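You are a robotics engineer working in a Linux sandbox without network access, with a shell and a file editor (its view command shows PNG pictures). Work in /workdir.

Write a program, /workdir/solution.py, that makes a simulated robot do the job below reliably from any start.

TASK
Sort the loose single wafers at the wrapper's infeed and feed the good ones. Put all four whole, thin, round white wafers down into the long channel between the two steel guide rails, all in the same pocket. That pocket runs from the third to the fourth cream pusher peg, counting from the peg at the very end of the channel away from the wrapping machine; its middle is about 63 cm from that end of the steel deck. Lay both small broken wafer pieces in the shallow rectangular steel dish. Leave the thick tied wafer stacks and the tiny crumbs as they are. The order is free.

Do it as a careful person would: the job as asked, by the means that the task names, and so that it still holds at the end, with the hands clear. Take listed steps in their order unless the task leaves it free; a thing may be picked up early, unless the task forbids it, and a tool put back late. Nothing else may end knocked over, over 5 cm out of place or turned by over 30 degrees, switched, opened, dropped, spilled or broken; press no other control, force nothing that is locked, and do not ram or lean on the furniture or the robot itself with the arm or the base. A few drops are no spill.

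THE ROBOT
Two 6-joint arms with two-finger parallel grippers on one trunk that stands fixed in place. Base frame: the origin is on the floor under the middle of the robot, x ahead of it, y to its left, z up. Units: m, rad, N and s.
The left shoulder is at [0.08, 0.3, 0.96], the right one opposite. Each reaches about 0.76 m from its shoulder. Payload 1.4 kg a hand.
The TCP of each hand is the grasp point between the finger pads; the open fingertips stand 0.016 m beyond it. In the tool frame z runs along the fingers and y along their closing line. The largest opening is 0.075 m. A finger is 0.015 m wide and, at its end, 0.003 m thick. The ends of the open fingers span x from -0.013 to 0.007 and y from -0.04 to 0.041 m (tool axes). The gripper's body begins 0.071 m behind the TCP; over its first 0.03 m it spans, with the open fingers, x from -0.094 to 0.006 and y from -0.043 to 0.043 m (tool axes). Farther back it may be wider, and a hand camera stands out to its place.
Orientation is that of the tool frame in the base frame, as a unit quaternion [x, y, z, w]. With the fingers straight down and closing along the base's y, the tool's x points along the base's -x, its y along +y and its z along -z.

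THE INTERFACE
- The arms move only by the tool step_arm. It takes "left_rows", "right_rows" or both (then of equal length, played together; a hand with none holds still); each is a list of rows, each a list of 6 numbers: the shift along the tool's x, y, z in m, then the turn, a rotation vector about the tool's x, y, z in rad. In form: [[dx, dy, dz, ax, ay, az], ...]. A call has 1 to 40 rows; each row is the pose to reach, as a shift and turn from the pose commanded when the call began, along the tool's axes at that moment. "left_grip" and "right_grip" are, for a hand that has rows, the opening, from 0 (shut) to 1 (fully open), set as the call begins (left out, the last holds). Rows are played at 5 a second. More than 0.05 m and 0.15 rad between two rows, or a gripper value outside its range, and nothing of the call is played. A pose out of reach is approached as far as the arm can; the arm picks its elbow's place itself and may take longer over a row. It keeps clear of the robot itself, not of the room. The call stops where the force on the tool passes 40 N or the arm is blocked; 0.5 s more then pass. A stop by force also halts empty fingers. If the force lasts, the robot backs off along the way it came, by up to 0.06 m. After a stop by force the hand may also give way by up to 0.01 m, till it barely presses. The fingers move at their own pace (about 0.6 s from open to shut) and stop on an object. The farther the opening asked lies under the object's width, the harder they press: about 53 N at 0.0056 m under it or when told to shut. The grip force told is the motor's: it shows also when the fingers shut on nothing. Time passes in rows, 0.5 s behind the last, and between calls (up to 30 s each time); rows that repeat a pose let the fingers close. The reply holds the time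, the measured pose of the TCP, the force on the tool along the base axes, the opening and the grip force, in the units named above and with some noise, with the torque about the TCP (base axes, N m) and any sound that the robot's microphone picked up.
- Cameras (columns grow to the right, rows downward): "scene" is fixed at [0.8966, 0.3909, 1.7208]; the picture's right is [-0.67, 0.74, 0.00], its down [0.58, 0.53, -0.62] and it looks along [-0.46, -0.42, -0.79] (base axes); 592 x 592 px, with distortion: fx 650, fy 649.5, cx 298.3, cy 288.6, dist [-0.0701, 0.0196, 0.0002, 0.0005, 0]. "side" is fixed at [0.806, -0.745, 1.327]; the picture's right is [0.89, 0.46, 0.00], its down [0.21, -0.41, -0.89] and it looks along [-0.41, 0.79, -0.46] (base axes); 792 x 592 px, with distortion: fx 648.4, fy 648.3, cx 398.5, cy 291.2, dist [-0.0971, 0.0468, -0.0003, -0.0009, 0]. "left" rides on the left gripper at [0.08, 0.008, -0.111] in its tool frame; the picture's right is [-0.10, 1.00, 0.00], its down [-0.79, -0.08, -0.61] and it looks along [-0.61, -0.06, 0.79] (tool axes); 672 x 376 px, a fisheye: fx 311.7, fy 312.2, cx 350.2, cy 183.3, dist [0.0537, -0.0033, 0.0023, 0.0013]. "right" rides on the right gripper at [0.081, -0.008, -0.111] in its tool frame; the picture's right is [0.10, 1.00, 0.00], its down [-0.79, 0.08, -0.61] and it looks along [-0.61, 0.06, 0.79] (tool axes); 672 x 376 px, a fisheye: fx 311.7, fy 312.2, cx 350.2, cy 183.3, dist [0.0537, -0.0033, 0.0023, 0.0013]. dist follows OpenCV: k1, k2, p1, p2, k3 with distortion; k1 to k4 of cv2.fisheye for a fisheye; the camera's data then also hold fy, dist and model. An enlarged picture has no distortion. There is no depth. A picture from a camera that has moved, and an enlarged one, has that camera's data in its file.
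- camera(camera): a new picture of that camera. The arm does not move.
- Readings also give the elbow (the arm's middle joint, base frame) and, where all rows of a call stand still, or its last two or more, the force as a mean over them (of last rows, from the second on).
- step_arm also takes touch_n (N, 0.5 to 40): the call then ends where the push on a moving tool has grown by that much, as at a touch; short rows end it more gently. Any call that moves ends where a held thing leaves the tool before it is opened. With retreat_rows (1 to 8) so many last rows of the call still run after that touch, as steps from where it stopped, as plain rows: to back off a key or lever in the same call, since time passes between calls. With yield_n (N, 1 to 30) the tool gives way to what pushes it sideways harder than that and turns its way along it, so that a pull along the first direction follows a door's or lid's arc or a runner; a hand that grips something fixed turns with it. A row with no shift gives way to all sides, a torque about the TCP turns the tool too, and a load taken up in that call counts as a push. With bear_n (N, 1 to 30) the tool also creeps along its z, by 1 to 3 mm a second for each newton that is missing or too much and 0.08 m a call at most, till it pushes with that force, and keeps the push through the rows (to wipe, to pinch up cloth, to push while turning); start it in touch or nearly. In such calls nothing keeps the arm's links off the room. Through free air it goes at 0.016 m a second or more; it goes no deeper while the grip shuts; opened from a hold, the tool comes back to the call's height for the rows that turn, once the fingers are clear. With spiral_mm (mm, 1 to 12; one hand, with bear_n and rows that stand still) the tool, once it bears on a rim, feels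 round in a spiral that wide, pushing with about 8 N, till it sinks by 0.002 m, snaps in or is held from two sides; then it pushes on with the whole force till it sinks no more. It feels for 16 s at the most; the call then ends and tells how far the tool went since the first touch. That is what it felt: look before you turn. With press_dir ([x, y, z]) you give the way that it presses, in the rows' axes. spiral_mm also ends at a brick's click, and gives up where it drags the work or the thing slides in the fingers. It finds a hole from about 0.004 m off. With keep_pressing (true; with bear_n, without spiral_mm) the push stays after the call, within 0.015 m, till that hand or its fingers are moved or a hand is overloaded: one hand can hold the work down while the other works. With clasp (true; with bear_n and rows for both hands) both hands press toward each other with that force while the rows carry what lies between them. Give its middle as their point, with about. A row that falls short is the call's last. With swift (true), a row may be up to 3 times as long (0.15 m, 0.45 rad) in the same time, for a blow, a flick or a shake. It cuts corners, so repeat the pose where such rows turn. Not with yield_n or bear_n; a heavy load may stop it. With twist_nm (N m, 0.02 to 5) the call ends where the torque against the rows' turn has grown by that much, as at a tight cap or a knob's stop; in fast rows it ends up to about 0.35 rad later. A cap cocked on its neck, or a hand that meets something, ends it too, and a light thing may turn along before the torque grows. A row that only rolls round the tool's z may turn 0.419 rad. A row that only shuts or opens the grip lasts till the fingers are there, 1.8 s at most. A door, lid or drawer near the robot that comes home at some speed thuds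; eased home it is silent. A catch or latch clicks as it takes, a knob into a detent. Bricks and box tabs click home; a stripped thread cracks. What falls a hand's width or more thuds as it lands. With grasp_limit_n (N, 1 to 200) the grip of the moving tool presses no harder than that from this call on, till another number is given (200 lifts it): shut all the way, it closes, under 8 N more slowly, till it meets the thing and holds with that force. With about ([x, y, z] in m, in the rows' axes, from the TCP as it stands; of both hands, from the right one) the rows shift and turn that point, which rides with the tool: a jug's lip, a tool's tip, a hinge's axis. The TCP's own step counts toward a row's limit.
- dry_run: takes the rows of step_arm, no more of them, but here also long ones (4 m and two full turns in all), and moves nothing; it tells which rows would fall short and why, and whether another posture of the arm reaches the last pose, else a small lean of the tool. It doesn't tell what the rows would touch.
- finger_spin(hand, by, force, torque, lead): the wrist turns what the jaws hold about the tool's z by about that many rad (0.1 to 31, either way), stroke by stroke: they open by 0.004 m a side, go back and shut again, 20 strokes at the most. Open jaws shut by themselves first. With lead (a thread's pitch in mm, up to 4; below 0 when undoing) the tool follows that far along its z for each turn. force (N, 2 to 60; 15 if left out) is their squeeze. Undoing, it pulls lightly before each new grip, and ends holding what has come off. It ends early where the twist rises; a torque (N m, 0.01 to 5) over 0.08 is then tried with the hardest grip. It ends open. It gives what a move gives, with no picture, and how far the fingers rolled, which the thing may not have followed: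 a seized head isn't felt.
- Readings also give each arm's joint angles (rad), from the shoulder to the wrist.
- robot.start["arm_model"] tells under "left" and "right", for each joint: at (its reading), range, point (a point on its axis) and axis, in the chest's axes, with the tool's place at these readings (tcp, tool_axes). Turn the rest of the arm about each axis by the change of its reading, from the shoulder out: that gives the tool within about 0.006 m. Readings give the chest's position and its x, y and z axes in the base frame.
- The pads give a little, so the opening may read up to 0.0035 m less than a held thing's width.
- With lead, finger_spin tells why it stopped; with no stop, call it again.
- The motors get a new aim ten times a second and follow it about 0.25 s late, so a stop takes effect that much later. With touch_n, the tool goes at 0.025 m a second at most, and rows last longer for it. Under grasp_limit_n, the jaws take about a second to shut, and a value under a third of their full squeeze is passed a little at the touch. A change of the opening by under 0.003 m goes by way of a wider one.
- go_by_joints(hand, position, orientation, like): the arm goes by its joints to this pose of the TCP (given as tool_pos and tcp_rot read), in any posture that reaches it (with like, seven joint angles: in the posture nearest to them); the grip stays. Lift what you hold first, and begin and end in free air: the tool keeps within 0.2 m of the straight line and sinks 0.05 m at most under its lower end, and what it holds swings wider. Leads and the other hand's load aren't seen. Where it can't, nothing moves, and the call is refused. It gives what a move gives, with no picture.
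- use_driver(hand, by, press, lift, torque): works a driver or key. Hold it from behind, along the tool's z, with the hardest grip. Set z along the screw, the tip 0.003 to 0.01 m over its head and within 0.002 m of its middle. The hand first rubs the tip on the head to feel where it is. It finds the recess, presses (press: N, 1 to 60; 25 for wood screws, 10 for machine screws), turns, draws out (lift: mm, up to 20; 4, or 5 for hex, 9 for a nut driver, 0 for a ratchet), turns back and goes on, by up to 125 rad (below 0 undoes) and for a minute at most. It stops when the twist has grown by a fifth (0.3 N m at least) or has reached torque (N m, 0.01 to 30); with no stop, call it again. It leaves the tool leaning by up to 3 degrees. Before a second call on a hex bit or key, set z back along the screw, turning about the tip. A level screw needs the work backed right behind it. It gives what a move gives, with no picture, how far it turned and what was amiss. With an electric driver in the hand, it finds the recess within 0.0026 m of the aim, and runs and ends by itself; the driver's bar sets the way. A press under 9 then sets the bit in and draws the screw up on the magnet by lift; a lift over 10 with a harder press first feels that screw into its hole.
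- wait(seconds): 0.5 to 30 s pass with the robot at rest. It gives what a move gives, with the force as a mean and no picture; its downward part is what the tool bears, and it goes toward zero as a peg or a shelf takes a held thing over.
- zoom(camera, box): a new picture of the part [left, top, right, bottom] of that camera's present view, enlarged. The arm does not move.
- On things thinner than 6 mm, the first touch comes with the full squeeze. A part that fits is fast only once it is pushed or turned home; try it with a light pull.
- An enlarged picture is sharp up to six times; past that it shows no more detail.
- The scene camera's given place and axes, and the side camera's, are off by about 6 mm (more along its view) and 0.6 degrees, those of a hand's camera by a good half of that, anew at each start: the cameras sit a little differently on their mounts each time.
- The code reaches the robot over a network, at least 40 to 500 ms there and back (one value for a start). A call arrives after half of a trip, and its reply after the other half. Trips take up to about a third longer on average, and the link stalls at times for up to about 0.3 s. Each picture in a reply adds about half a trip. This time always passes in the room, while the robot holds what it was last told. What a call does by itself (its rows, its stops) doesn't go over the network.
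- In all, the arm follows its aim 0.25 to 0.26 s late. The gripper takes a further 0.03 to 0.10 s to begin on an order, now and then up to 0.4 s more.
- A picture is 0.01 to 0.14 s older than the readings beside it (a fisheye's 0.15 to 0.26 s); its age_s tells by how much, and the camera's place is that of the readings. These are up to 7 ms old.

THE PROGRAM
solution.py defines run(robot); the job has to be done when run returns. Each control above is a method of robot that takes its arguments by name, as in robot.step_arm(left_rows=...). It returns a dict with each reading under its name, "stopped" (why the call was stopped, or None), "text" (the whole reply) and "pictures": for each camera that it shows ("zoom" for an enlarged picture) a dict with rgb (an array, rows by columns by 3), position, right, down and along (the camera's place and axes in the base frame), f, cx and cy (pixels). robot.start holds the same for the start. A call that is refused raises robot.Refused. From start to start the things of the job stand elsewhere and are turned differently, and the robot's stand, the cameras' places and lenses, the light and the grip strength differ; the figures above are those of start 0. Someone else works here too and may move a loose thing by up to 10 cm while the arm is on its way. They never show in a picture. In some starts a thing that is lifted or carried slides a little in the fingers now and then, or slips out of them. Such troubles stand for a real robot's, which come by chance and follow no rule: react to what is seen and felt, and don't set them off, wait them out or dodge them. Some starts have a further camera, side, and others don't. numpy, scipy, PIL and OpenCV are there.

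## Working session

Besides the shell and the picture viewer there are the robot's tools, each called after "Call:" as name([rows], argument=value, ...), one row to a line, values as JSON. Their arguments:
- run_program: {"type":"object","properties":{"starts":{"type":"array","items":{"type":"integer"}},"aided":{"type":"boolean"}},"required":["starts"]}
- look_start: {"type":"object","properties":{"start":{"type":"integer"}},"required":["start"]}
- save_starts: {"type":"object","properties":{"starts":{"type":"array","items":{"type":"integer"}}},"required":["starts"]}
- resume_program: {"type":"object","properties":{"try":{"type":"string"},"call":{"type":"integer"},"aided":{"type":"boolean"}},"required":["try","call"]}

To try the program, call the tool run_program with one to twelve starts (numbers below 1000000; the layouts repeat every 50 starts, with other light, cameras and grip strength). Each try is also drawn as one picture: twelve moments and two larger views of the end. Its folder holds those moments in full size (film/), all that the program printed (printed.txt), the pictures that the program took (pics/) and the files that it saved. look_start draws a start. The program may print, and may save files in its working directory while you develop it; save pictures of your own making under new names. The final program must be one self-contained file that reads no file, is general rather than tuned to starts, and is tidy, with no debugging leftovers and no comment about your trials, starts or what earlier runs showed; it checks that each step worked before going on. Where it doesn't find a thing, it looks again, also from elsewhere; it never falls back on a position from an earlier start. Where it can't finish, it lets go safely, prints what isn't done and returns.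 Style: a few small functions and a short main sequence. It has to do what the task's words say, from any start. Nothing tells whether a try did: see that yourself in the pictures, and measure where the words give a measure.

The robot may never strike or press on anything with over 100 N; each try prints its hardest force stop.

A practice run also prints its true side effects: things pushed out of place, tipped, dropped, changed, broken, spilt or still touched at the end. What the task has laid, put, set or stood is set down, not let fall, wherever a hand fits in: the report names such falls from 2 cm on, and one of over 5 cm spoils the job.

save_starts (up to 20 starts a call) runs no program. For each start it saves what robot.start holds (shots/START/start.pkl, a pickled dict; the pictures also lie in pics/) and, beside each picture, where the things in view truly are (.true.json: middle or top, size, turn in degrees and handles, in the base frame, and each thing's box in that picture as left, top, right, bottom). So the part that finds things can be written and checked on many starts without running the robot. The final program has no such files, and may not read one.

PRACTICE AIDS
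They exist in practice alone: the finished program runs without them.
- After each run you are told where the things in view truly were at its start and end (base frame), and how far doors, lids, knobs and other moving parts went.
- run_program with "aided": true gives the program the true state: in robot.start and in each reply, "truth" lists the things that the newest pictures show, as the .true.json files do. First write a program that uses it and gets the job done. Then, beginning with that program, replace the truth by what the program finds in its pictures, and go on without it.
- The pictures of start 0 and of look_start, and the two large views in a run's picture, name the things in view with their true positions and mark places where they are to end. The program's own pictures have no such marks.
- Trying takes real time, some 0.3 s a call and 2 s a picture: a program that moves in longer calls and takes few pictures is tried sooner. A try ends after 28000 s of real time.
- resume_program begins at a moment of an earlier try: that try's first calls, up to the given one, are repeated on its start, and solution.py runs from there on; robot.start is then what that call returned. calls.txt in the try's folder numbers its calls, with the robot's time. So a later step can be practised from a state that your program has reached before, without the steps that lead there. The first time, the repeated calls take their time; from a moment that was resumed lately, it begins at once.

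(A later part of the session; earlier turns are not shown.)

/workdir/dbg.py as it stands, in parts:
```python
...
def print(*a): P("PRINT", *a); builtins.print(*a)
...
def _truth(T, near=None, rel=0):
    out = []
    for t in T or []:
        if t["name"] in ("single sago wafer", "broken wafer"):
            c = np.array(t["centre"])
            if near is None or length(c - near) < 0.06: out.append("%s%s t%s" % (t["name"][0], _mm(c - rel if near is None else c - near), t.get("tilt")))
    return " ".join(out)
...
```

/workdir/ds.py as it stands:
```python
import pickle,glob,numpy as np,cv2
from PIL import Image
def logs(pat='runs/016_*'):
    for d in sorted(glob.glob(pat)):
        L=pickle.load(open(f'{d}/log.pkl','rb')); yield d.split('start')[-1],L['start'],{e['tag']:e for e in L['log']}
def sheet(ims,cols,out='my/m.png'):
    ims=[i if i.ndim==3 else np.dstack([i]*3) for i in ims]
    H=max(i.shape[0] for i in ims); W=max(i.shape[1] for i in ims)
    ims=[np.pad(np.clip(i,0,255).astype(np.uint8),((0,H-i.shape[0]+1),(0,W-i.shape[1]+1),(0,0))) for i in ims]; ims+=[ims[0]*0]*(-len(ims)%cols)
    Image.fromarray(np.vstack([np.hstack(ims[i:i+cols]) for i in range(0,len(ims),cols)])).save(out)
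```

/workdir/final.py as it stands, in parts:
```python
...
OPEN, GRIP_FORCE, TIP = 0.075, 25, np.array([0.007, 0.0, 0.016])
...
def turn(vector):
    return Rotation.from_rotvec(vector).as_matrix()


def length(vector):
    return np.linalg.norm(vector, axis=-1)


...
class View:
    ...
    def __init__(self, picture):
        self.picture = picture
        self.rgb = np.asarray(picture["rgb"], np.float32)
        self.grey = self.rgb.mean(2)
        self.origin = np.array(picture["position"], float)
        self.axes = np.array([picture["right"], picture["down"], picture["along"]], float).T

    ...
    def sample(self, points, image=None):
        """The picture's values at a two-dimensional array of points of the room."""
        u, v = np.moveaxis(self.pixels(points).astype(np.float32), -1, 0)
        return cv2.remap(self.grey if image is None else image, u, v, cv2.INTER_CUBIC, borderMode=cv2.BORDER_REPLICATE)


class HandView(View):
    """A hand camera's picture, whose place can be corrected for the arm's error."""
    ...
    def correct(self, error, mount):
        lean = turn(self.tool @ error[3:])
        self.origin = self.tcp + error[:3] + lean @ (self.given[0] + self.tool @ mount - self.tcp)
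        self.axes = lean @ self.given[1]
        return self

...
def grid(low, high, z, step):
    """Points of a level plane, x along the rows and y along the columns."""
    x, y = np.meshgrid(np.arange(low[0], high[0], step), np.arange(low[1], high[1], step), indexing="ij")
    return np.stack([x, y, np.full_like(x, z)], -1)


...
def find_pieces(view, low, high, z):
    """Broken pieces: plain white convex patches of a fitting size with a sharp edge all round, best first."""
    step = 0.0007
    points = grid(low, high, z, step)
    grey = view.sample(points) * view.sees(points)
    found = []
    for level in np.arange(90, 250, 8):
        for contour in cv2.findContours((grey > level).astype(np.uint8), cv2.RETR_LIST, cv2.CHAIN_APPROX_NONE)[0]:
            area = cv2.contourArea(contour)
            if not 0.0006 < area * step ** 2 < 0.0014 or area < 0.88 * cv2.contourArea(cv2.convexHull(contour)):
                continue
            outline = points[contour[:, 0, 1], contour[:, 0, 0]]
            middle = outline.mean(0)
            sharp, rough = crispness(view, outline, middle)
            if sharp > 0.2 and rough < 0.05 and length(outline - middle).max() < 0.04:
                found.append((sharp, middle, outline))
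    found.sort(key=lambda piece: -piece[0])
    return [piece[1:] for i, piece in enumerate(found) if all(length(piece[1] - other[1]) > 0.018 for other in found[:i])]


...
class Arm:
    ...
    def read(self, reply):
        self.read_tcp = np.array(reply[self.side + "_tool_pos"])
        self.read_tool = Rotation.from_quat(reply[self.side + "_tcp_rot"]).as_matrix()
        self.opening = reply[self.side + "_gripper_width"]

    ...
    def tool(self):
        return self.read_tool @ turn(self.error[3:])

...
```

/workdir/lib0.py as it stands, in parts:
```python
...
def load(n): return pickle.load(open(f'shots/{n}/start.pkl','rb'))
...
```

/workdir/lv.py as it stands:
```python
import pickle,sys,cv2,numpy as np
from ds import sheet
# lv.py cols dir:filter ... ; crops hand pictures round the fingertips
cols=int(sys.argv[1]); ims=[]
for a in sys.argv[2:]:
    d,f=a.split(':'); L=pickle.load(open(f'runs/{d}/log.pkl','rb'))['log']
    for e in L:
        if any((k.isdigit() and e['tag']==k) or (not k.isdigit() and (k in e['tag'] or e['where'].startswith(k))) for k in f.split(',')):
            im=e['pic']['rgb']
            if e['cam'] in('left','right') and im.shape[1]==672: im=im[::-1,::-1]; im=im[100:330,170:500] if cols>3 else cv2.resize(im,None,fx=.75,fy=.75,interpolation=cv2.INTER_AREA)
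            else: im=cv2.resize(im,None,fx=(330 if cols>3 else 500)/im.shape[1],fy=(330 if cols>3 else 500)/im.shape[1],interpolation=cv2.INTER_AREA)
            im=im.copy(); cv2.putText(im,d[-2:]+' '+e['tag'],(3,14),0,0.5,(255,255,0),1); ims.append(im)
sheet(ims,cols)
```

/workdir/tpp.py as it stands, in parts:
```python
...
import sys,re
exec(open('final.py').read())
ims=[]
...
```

View /workdir/my/m.png

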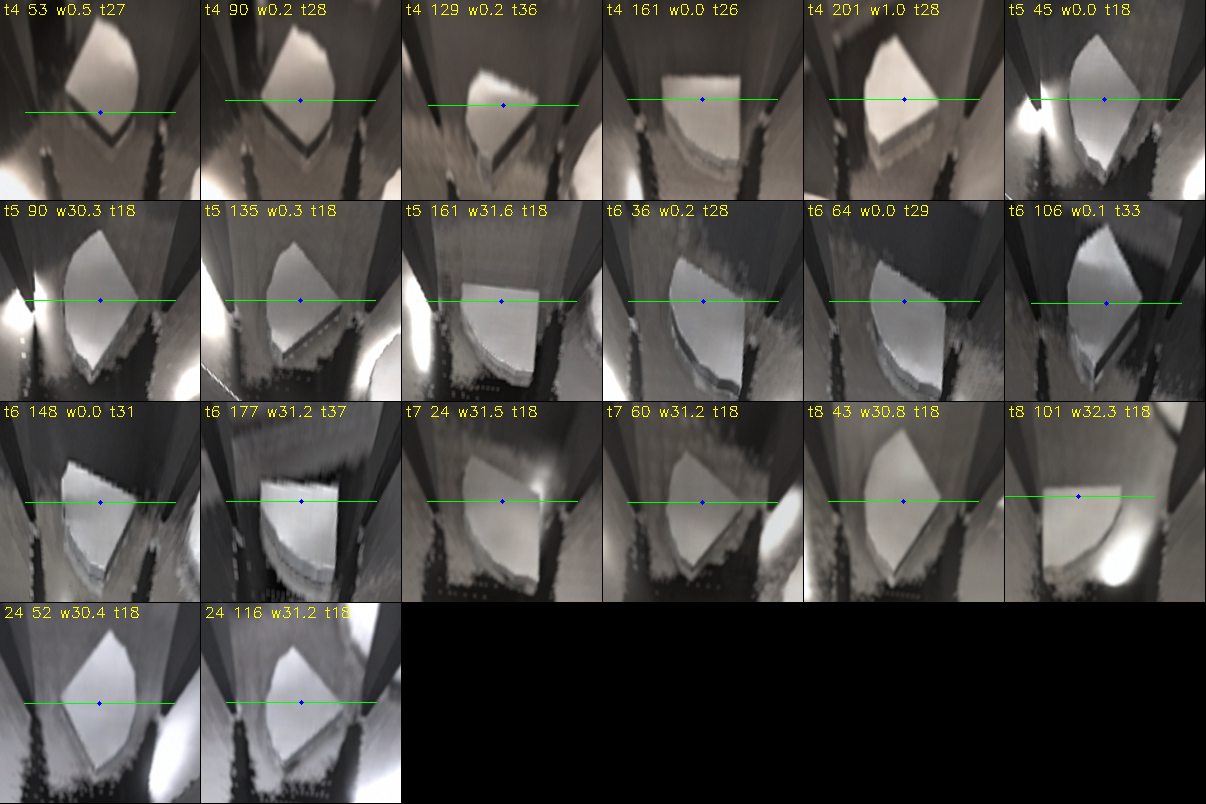

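```bash
cd /workdir; sed -n '3,$p' runs/022_start5/out.txt | grep -v "move by" | sed -E 's/ w7[45]\.[0-9]//; s/ [bs]\[.*//; s/ l  by/ by/' | cut -c1-340; ls runs/021_start5/pics
```

```text
4 by[0 0 0] [475.2 -1.0 875.3] y-13 t41 r-0.2 F[0 0 2]   
GOAL [493.5 -2.2 875.3] 1 0.001
5 by[18 -1 0] [484.5 -2.8 874.3] y-13 t41 r0.6 F[-7 4 4]
6 by[9 1 0] [485.5 -3.1 874.3] y-14 t39 r0.5 F[-10 6 6]
7 by[8 1 0] [486.3 -3.0 874.7] y-15 t38 r0.4 F[-12 5 5]
8 by[7 1 0] [487.0 -2.8 874.8] y-16 t37 r0.3 F[-13 5 5]
9 by[7 1 0] [487.4 -2.8 875.1] y-16 t36 r0.3 F[-14 4 6]
17 by[0 0 0] [478.5 -4.1 875.3] y-13 t42 r-0.4 F[0 0 2]   
GOAL [496.7 -5.3 875.3] 1 0.002
18 by[18 -1 0] [485.9 -6.0 874.6] y-14 t41 r-0.2 F[-8 5 5]
19 by[11 1 0] [487.0 -6.0 874.9] y-15 t39 r-0.3 F[-12 6 6]
20 by[10 1 0] [488.0 -5.9 875.0] y-16 t37 r-0.3 F[-12 5 6]
21 by[9 1 0] [488.8 -5.7 875.4] y-17 t36 r-0.4 F[-15 6 5]
22 by[8 0 0] [489.2 -6.0 875.7] y-17 t35 r-0.4 F[-15 5 5]
29 by[0 0 0] [470.7 150.4 881.2] y30 t30 r-0.4 F[0 0 2]
GOAL [484.8 162.0 881.2] 1 0.001
30 by[14 12 0] [476.8 153.6 876.0] y29 t29 r-1.3 F[-6 0 4]
31 by[8 8 0] [482.2 157.4 875.6] y29 t28 r-1.5 F[-7 0 4]
32 by[3 5 0] [492.7 169.2 876.3] y30 t30 r-1.5 F[-5 0 4]
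33 by[-8 -7 0] [492.1 167.4 875.8] y30 t31 r-1.1 F[3 -1 5]
34 by[-7 -5 0] [491.2 165.7 875.7] y31 t32 r-1.3 F[4 -2 3]
39 by[0 0 0] [469.3 150.7 885.5] y30 t30 r-0.3 F[2 0 0]
GOAL [483.4 162.3 885.5] 1 0.002
40 by[14 12 0] [479.3 157.0 875.8] y30 t30 r-0.9 F[-3 -2 6]
41 by[4 5 0] [480.3 157.4 875.7] y29 t30 r-1.4 F[-6 -1 4]
42 by[3 5 0] [481.0 158.6 875.3] y28 t29 r-1.8 F[-7 -2 4]
43 by[2 4 0] [488.1 169.4 875.3] y29 t29 r-1.8 F[-5 1 4]
44 by[-5 -7 0] [489.2 168.8 875.6] y29 t31 r-1.2 F[-2 2 5]
50 by[0 0 0] [469.6 150.0 880.4] y-0 t18 r0.0 F[0 0 2]
GOAL [487.6 153.0 880.4] 1 0.001
51 by[18 3 0] [471.8 150.8 876.3] y-0 t16 r-0.1 F[-9 0 6]
52 by[16 2 0] [472.4 150.8 877.0] y0 t13 r-0.2 F[-10 0 6]
53 by[15 2 0] [472.7 151.1 877.8] y0 t10 r-0.3 F[-12 -1 5]
54 by[15 2 0] [507.0 156.1 878.5] y-2 t13 r-0.5 F[-9 2 4]
55 by[-19 -3 0] [529.5 152.6 877.5] y-1 t21 r-1.2 F[7 -2 3]
60 by[0 0 0] [469.5 150.0 884.1] y-0 t18 r0.1 F[5 -2 1]
GOAL [487.5 153.0 884.1] 1 0.002
61 by[18 3 0] [473.0 151.2 876.5] y-1 t17 r0.2 F[-8 1 4]
62 by[14 2 0] [473.5 151.5 877.1] y-1 t14 r0.1 F[-11 0 6]
63 by[14 2 0] [473.7 151.7 877.6] y-1 t11 r0.1 F[-13 1 6]
64 by[14 1 0] [479.2 152.3 878.5] y-3 t9 r-0.5 F[-13 1 4]
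65 by[8 1 0] [518.9 157.8 878.8] y-1 t15 r0.0 F[-11 3 -2]
000_left.json
000_left.png
000_right.json
000_right.png
000_scene.json
000_scene.png
000_side.json
000_side.png
005_right.json
005_right.png
007_right.json
007_right.png
010_right.json
010_right.png
013_right.json
013_right.png
017_left.json
017_left.png
```

View /workdir/runs/021_start5/pics/017_left.png

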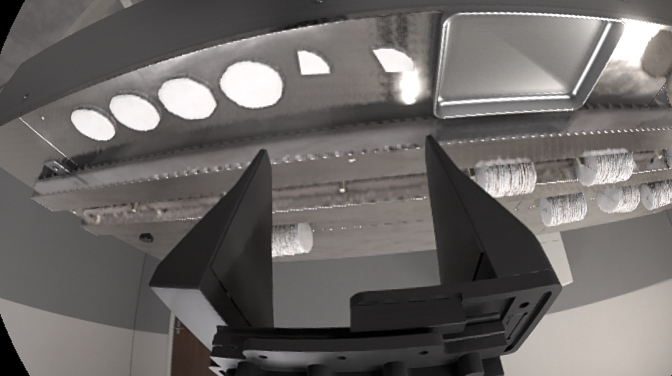

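```bash
cd /workdir; grep -h "LOOK" runs/020_start5/out.txt | cut -c1-170 | sed -E 's/mount\[[^]]*\]//' | head -40
```

```text
  4 LOOK r find_pocket<find_pocket err[-0.0 0.0 0.6] [ 0.8  3.3 -0.3]  seen [531.0 -22.2] [537.6 -202.2] [528.3 67.5] [534.4 -112.1] (4.1s)
  8 LOOK r find_pocket<find_pocket err[-0.0 0.0 0.2] [ 1.3  3.4 -0.4]  seen [529.7 69.9] [539.2 -201.3] [532.7 -19.9] [535.9 -111.0] (2.9s)
 13 LOOK l overlook err[2.7 1.4 4.1] [ 0.1 -2.1  2.9]  seen [535.7 -206.9] [536.8 -117.1] [537.8 -27.2] [538.5 62.8] (2.7s)
 15 LOOK l overlook<seek_piece err[3.9 3.7 3.7] [-0.5 -2.   2.9]  seen [536.7 -117.0] [537.7 -27.4] [538.3 62.4] [535.9 -206.8] (2.9s)
 17 LOOK l hover<bin_piece err[3.0 2.5 4.9] [-0.4 -1.8  3. ]  seen [537.9 -27.0] [536.5 -116.2] [538.9 62.5] (3.5s)
 51 LOOK l overlook<seek_piece err[3.7 3.7 4.2] [-0.5 -1.9  3. ]  seen [537.8 -27.4] [535.8 -206.9] [536.8 -116.9] [538.4 62.6] (2.3s)
 54 LOOK l hover<bin_piece err[2.9 1.9 4.6] [-0.3 -1.8  3. ]  seen [537.9 -27.1] [538.9 62.5] [536.4 -115.7] (2.1s)
112 LOOK l overlook<seek_piece err[4.1 4.3 4.0] [-0.5 -1.8  2.9]  seen [536.7 -117.0] [537.7 -27.4] [535.9 -206.8] [538.3 62.3] (1.7s)
115 LOOK l hover<bin_piece err[2.3 2.3 4.1] [-0.1 -1.6  2.9]  seen [536.6 -116.8] [537.9 -27.4] [535.7 -206.6] [538.9 62.8] (1.9s)
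141 LOOK l overlook<seek_piece err[3.6 3.8 3.9] [-0.6 -1.8  3. ]  seen [536.7 -117.1] [536.0 -206.8] [537.7 -27.3] [538.3 62.5] (3.5s)
143 LOOK l hover<bin_piece err[2.0 1.5 4.1] [-0.2 -1.6  3. ]  seen [535.6 -206.4] [538.0 -27.5] [536.6 -116.8] [538.9 62.7] (2.2s)
175 LOOK l overlook<seek_piece err[3.5 3.5 4.5] [-0.5 -2.   3. ]  seen [537.7 -27.3] [536.7 -117.1] [536.0 -207.0] [538.2 62.6] (2.2s)
196 LOOK l hover<pick_wafer err[1.4 1.6 3.8] [-0.2 -1.8  2.9]  seen [535.6 -206.8] [536.6 -117.1] [539.0 63.1] [537.9 -27.3] (2.1s)
219 LOOK l hover<pick_wafer err[0.3 0.6 2.5] [-0.1 -1.8  2.9]  seen [535.8 -207.1] [538.9 62.9] [537.8 -27.1] [536.6 -116.9] (1.7s)
244 LOOK l hover<pick_wafer err[0.5 -0.9 3.2] [-0.2 -1.8  3. ]  seen [535.8 -207.1] [536.5 -117.1] [538.9 62.8] [537.8 -27.5] (1.7s)
256 LOOK l hover<pick_wafer err[-1.0 -1.3 3.1] [-0.  -1.8  3.1]  seen [535.8 -207.4] [537.9 -27.4] [538.9 63.0] [536.7 -117.4] (2.6s)
324 LOOK l hover<pick_wafer err[1.1 1.2 4.0] [-0.3 -1.8  2.9]  seen [535.7 -207.2] [536.6 -117.5] [538.7 62.8] (2.5s)
375 LOOK r hover<pick_wafer err[-1.2 -2.9 -3.5] [1.5 3.4 2.5]  seen [535.7 -207.1] [536.9 -117.0] (2.1s)
411 LOOK r overlook<hand_over err[3.8 -4.6 -7.9] [3.1 2.7 0.5]  seen [534.8 -207.0] [549.0 18.4] (1.9s)
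414 LOOK l hover<pick_wafer err[-0.8 -0.4 3.0] [-0.3 -1.5  2.6]  seen [535.5 -207.2] [549.6 18.5] (2.0s)
482 LOOK r hover<pick_wafer err[-2.0 -0.7 -4.4] [1.7 2.8 1.1]  seen [537.1 -208.3] (1.9s)
526 LOOK r overlook<hand_over err[-2.0 -0.7 -10.2] [2.8 2.4 0.4]  seen [546.9 21.7] (1.8s)
529 LOOK l hover<pick_wafer err[-6.8 3.6 2.8] [-0.6 -1.8  2.6]  seen [548.4 20.7] (1.7s)
543 LOOK r overlook<seek_wafers err[-2.0 -0.7 -7.4] [2.4 1.9 0.6]  seen [551.5 20.1] (1.8s)
548 LOOK l hover<pick_wafer err[-4.0 3.3 3.7] [-0.7 -1.7  2.6]  seen [551.1 20.1] (1.8s)
561 LOOK r overlook<seek_wafers err[-2.0 -0.7 -7.2] [2.2 1.9 0.7]  seen [551.7 21.3] (2.4s)
566 LOOK l hover<pick_wafer err[-4.6 2.9 3.4] [-0.7 -1.8  2.7]  seen [551.8 21.4] (1.7s)
581 LOOK r overlook<seek_wafers err[-2.0 -0.7 -8.0] [2.  1.8 0.8]  seen [552.1 21.3] (1.8s)
586 LOOK l hover<pick_wafer err[-4.0 1.9 3.0] [-0.8 -1.8  2.7]  seen [552.0 21.5] (1.5s)
599 LOOK r overlook<seek_wafers err[-2.0 -0.7 -7.5] [1.9 1.8 0.8]  seen [553.1 21.8] (1.7s)
604 LOOK l hover<pick_wafer err[-3.6 2.1 3.4] [-0.7 -1.7  2.6]  seen [553.1 21.7] (1.7s)
621 LOOK r overlook<seek_wafers err[-2.0 -0.7 -7.8] [1.9 1.8 0.8]  seen [552.6 22.6] (1.7s)
626 LOOK l hover<pick_wafer err[-4.1 3.7 3.4] [-0.8 -1.7  2.6]  seen [552.6 22.3] (1.6s)
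642 LOOK r overlook<seek_wafers err[-2.0 -0.7 -7.5] [2.  1.8 0.8]  seen [552.8 22.5] (1.7s)
648 LOOK l hover<pick_wafer err[-4.5 2.9 2.8] [-0.8 -1.8  2.7]  seen [552.8 22.6] (1.6s)
661 LOOK r overlook<seek_wafers err[-2.0 -0.7 -7.8] [2.  1.9 0.8]  seen [552.9 22.4] (1.7s)
666 LOOK l hover<pick_wafer err[-3.7 3.7 3.2] [-0.7 -1.9  2.6]  seen [552.7 22.3] (2.2s)
```

```bash
cd /workdir; python3 lv.py 4 020_start5:249,534,553,573 020_start4:274,292,386,396 020_start6:372,202,211 020_start24:160; grep -B3 "no longer" runs/020_start4/out.txt runs/020_start6/out.txt runs/020_start24/out.txt -h | grep -v "^--" | grep -B1 PRINT | grep -v "^--\|PRINT" | cut -c1-150
```

```text
 98 LOOK l hover<bin_piece err[-0.9 1.3 -8.3] [-1.2  5.4  0.7] mount[-1.5 -2.7 9.6] seen [555.4 -117.4] [560.4 -26.1] [555.1 -204.7] (2.0s)
141 LOOK l hover<bin_piece err[-0.4 2.1 -8.3] [-1.2  5.5  0.8] mount[-1.5 -2.7 9.6] seen [555.6 -117.5] [560.5 -26.1] [554.9 -204.7] (2.3s)
170 LOOK l hover<bin_piece err[-0.9 5.4 -10.1] [-1.7  5.2  1. ] mount[-1.5 -2.7 9.6] seen [555.5 -117.8] [555.2 -205.4] [560.4 -26.1] (2.1s)
176 LOOK l hover<bin_piece err[0.3 1.3 -7.6] [-1.2  5.2  0.9] mount[-1.5 -2.7 9.6] seen [555.7 -117.6] [561.0 -26.7] [554.9 -204.6] (1.9s)
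210 LOOK l hover<bin_piece err[3.4 -3.0 3.7] [-0.5  3.2  0.5] mount[-1.5 -2.7 9.6] seen  (2.0s)
274 r feel<pick by[-1 0 -3] [537.4 -29.7 887.5] y15 t34 r-0.0 w74.7 F[-1 -1 0] s[22.6 8.7 -5.5] t0  
292 r glide<pick by[0 0 -2] [553.7 -119.4 889.8] y-3 t34 r0.0 w74.7 F[1 0 1] s[12.3 -1.6 -7.8] t0  
306 r feel<pick by[0 0 -3] [536.5 -29.4 885.0] y14 t34 r0.1 w74.7 F[0 0 0] s[23.5 8.4 -3.0] t0  
386 r feel<pick by[0 0 -3] [536.9 -29.2 889.4] y15 t34 r-0.1 w75.1 F[-9 -6 -2] s[23.1 8.2 -7.4] t0  
396 r feel<pick by[0 0 -3] [532.8 -208.6 888.9] y5 t34 r-0.0 w75.1 F[0 0 1] s[22.2 4.6 -6.9] t0  
499 r glide<pick by[0 0 -1] [546.7 -203.8 891.4] y5 t34 r0.0 w74.7 F[0 0 2] s[8.3 -0.2 -9.4] t0  
583 r glide<pick by[0 0 -1] [551.1 -205.7 884.5] y5 t34 r-0.1 w75.2 F[-2 -1 1] s[3.9 1.7 -2.5] t0  
202 LOOK l hover<bin_piece err[-4.4 -9.4 6.3] [-1.3 -3.3 -2. ] mount[2.1 0.9 -2.1] seen [555.3 -43.6] [555.8 -133.3] [555.9 -222.2] (2.1s)
211 LOOK l hover<bin_piece err[-5.2 -9.3 10.4] [-1.1 -3.2 -1.9] mount[2.1 0.9 -2.1] seen [556.0 -133.3] [555.5 -43.4] [555.7 -222.4] (2.2s)
219 LOOK l hover<bin_piece err[-4.3 -8.7 6.7] [-1.2 -3.2 -2. ] mount[2.1 0.9 -2.1] seen [555.8 -133.4] [555.4 -43.5] [555.8 -222.4] (2.1s)
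227 LOOK l hover<bin_piece err[-3.7 -7.3 6.7] [-1.4 -3.3 -2.2] mount[2.1 0.9 -2.1] seen [555.9 -133.6] [555.4 -43.9] [555.6 -222.0] (2.0s)
236 LOOK l hover<bin_piece err[-4.0 -9.4 6.4] [-1.2 -3.3 -2. ] mount[2.1 0.9 -2.1] seen [555.9 -133.5] [555.4 -43.5] [555.7 -222.1] (2.1s)
372 r feel<pick by[-1 0 -3] [533.0 -224.6 882.1] y4 t32 r0.0 w74.9 F[-4 -1 3]   
160 r feel<pick by[0 1 -3] [413.2 -73.2 880.2] y8 t25 r0.1 w74.7 F[-3 -1 4] s[57.8 -0.8 1.8] t0  
```

View /workdir/my/m.png

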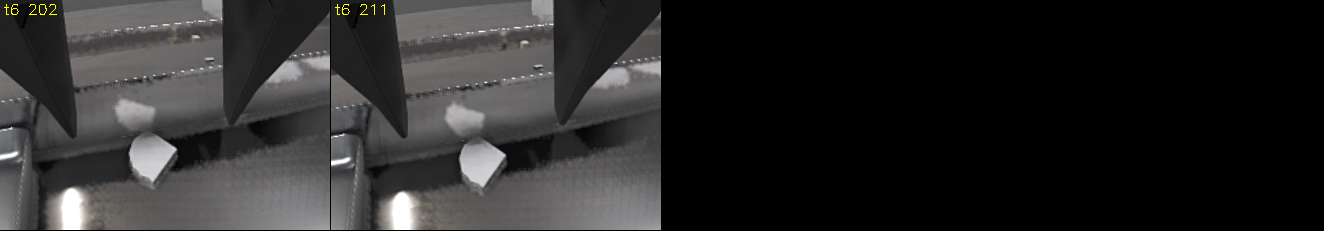

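```bash
cd /workdir; cat > tr.py <<'E'
from ds import *
import sys
src=open('final.py').read().replace("if sharp > 0.2 and rough < 0.05 and","if sharp > 0.05 and rough < 0.5 and").replace("found.append((sharp, middle, outline))","found.append((sharp, middle, outline, sharp, rough, level, area*step**2))")
exec(src)
ims=[]
for d in sys.argv[1:]:
  L=pickle.load(open('runs/'+d+'/log.pkl','rb'))
  for e in L['log']:
    if not e['where'].startswith('look<hover') or e['cam']!='left': continue
    v=HandView(e['pic'],e['p'],e['R']).correct(e['error'],e['mount']); tool=e['R']@turn(e['error'][3:]); tip=e['p']+e['error'][:3]+tool@TIP
    T=[np.array(t['centre']) for t in e['truth'] if t['name']=='broken wafer' and length(np.array(t['centre'])-tip)<.075]
    if not T: continue
    c=min(T,key=lambda c:length(c-tip))
    F=[f for f in find_pieces(v,c[:2]-.06,c[:2]+.06,.884) if length(f[0]-c)<.03]
    print(d[-2:],e['tag'],c[:2],[(round(f[2],2),round(f[3],3),int(f[4]),round(f[5]*1e6)) for f in F])
    g=grid(c[:2]-.05,c[:2]+.05,.884,.0006); im=np.clip(v.sample(g,v.rgb),0,255).astype(np.uint8)
    for f in F:
        for p in f[1][::3]: cv2.circle(im,tuple(int(x) for x in ((p-c)[1::-1]+.05)/.0006),0,(255,0,0),-1)
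    im=im[::-1,::-1].copy(); cv2.putText(im,d[-2:]+' '+e['tag'],(3,14),0,0.5,(255,255,0),1); ims.append(im)
sheet(ims,8)
E
python3 tr.py 020_start4 020_start6 020_start7 020_start24 | sed 's/np.float32//g'
```

```text
Traceback (most recent call last):
  File "/workdir/tr.py", line 20, in <module>
    sheet(ims,8)
    ~~~~~^^^^^^^
  File "/workdir/ds.py", line 8, in sheet
    H=max(i.shape[0] for i in ims); W=max(i.shape[1] for i in ims)
ValueError: max() iterable argument is empty
```

View /workdir/my/m.png

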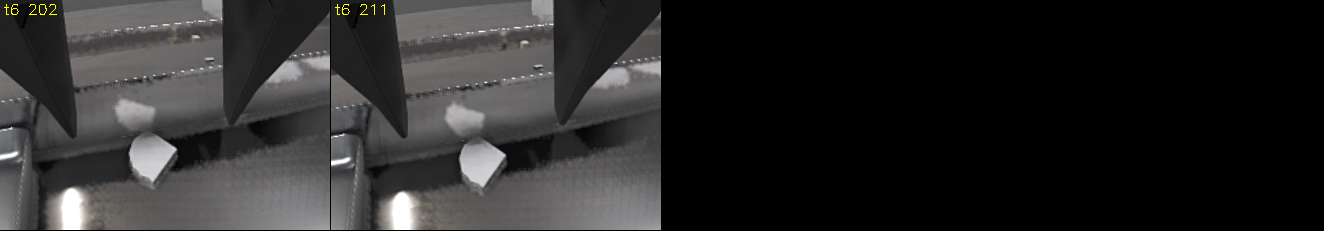

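```bash
cd /workdir; sed -i "s/if not e\['where'\].startswith('look<hover') or e\['cam'\]!='left'/if not e['where'].startswith('look') or e['cam']!='left' or e['p'][2]>1/" tr.py; python3 tr.py 020_start4 020_start6 020_start7 020_start24 | sed 's/np.float32//g'
```

```text
t4 15 [0.578 0.134] [((0.25), (0.013), 146, 1157)]
t4 70 [0.58  0.132] [((0.23), (0.028), 162, 1183)]
t4 98 [0.591 0.157] [((0.34), (0.093), 146, 1095)]
t4 104 [0.553 0.06 ] [((0.22), (0.007), 162, 872)]
t4 141 [0.591 0.157] [((0.34), (0.098), 130, 1116)]
t4 147 [0.571 0.067] [((0.23), (0.006), 138, 921)]
t4 170 [0.603 0.078] [((0.32), (0.053), 114, 894)]
t4 176 [0.591 0.157] [((0.34), (0.106), 122, 1340)]
t4 183 [0.603 0.078] [((0.32), (0.045), 114, 896)]
t4 210 [0.605 0.004] []
t6 13 [0.546 0.108] [((0.47), (0.016), 170, 1038)]
t6 45 [0.553 0.101] [((0.45), (0.01), 162, 1065)]
t6 73 [0.585 0.12 ] [((0.36), (0.016), 146, 1082)]
t6 127 [0.544 0.039] [((0.41), (0.01), 162, 833)]
t6 157 [0.59  0.046] [((0.33), (0.017), 162, 804)]
t6 202 [0.609 0.122] [((0.2), (0.103), 138, 917)]
t6 211 [0.609 0.122] [((0.34), (0.086), 130, 886)]
t6 219 [0.609 0.122] [((0.27), (0.081), 122, 974)]
t6 227 [0.609 0.122] [((0.28), (0.102), 130, 941)]
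t6 236 [0.609 0.122] [((0.37), (0.085), 114, 975)]
t7 13 [0.452 0.117] [((0.26), (0.007), 162, 1065)]
t7 45 [0.453 0.054] [((0.29), (0.008), 154, 863)]
24 25 [0.423 0.177] [((0.42), (0.003), 170, 1165)]
24 72 [0.43  0.083] [((0.4), (0.002), 162, 871)]
```

View /workdir/my/m.png

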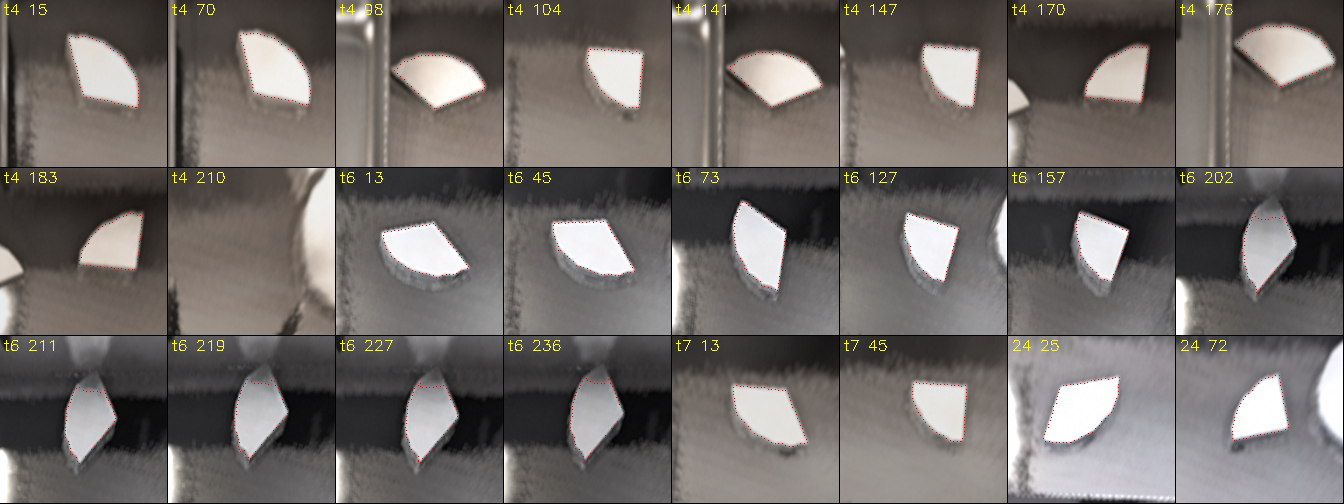

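```bash
cd /workdir; python3 lv.py 4 020_start24:held 020_start4:held; cp my/m.png my/held.png; cat > tk.py <<'E'
from ds import *
import sys
ims=[]
for d in sys.argv[1:]:
  L=pickle.load(open('runs/'+d+'/log.pkl','rb'))['log']; e=L[-1]
  im=e['pic']['rgb'][::-1,::-1][20:260,170:500].copy(); cv2.putText(im,d[-2:]+' '+e['tag'],(3,14),0,0.5,(255,255,0),1); ims.append(im)
sheet(ims,3)
E
python3 tk.py 020_start{4,5,6,7,8,24}
```

```text
(no output)
```

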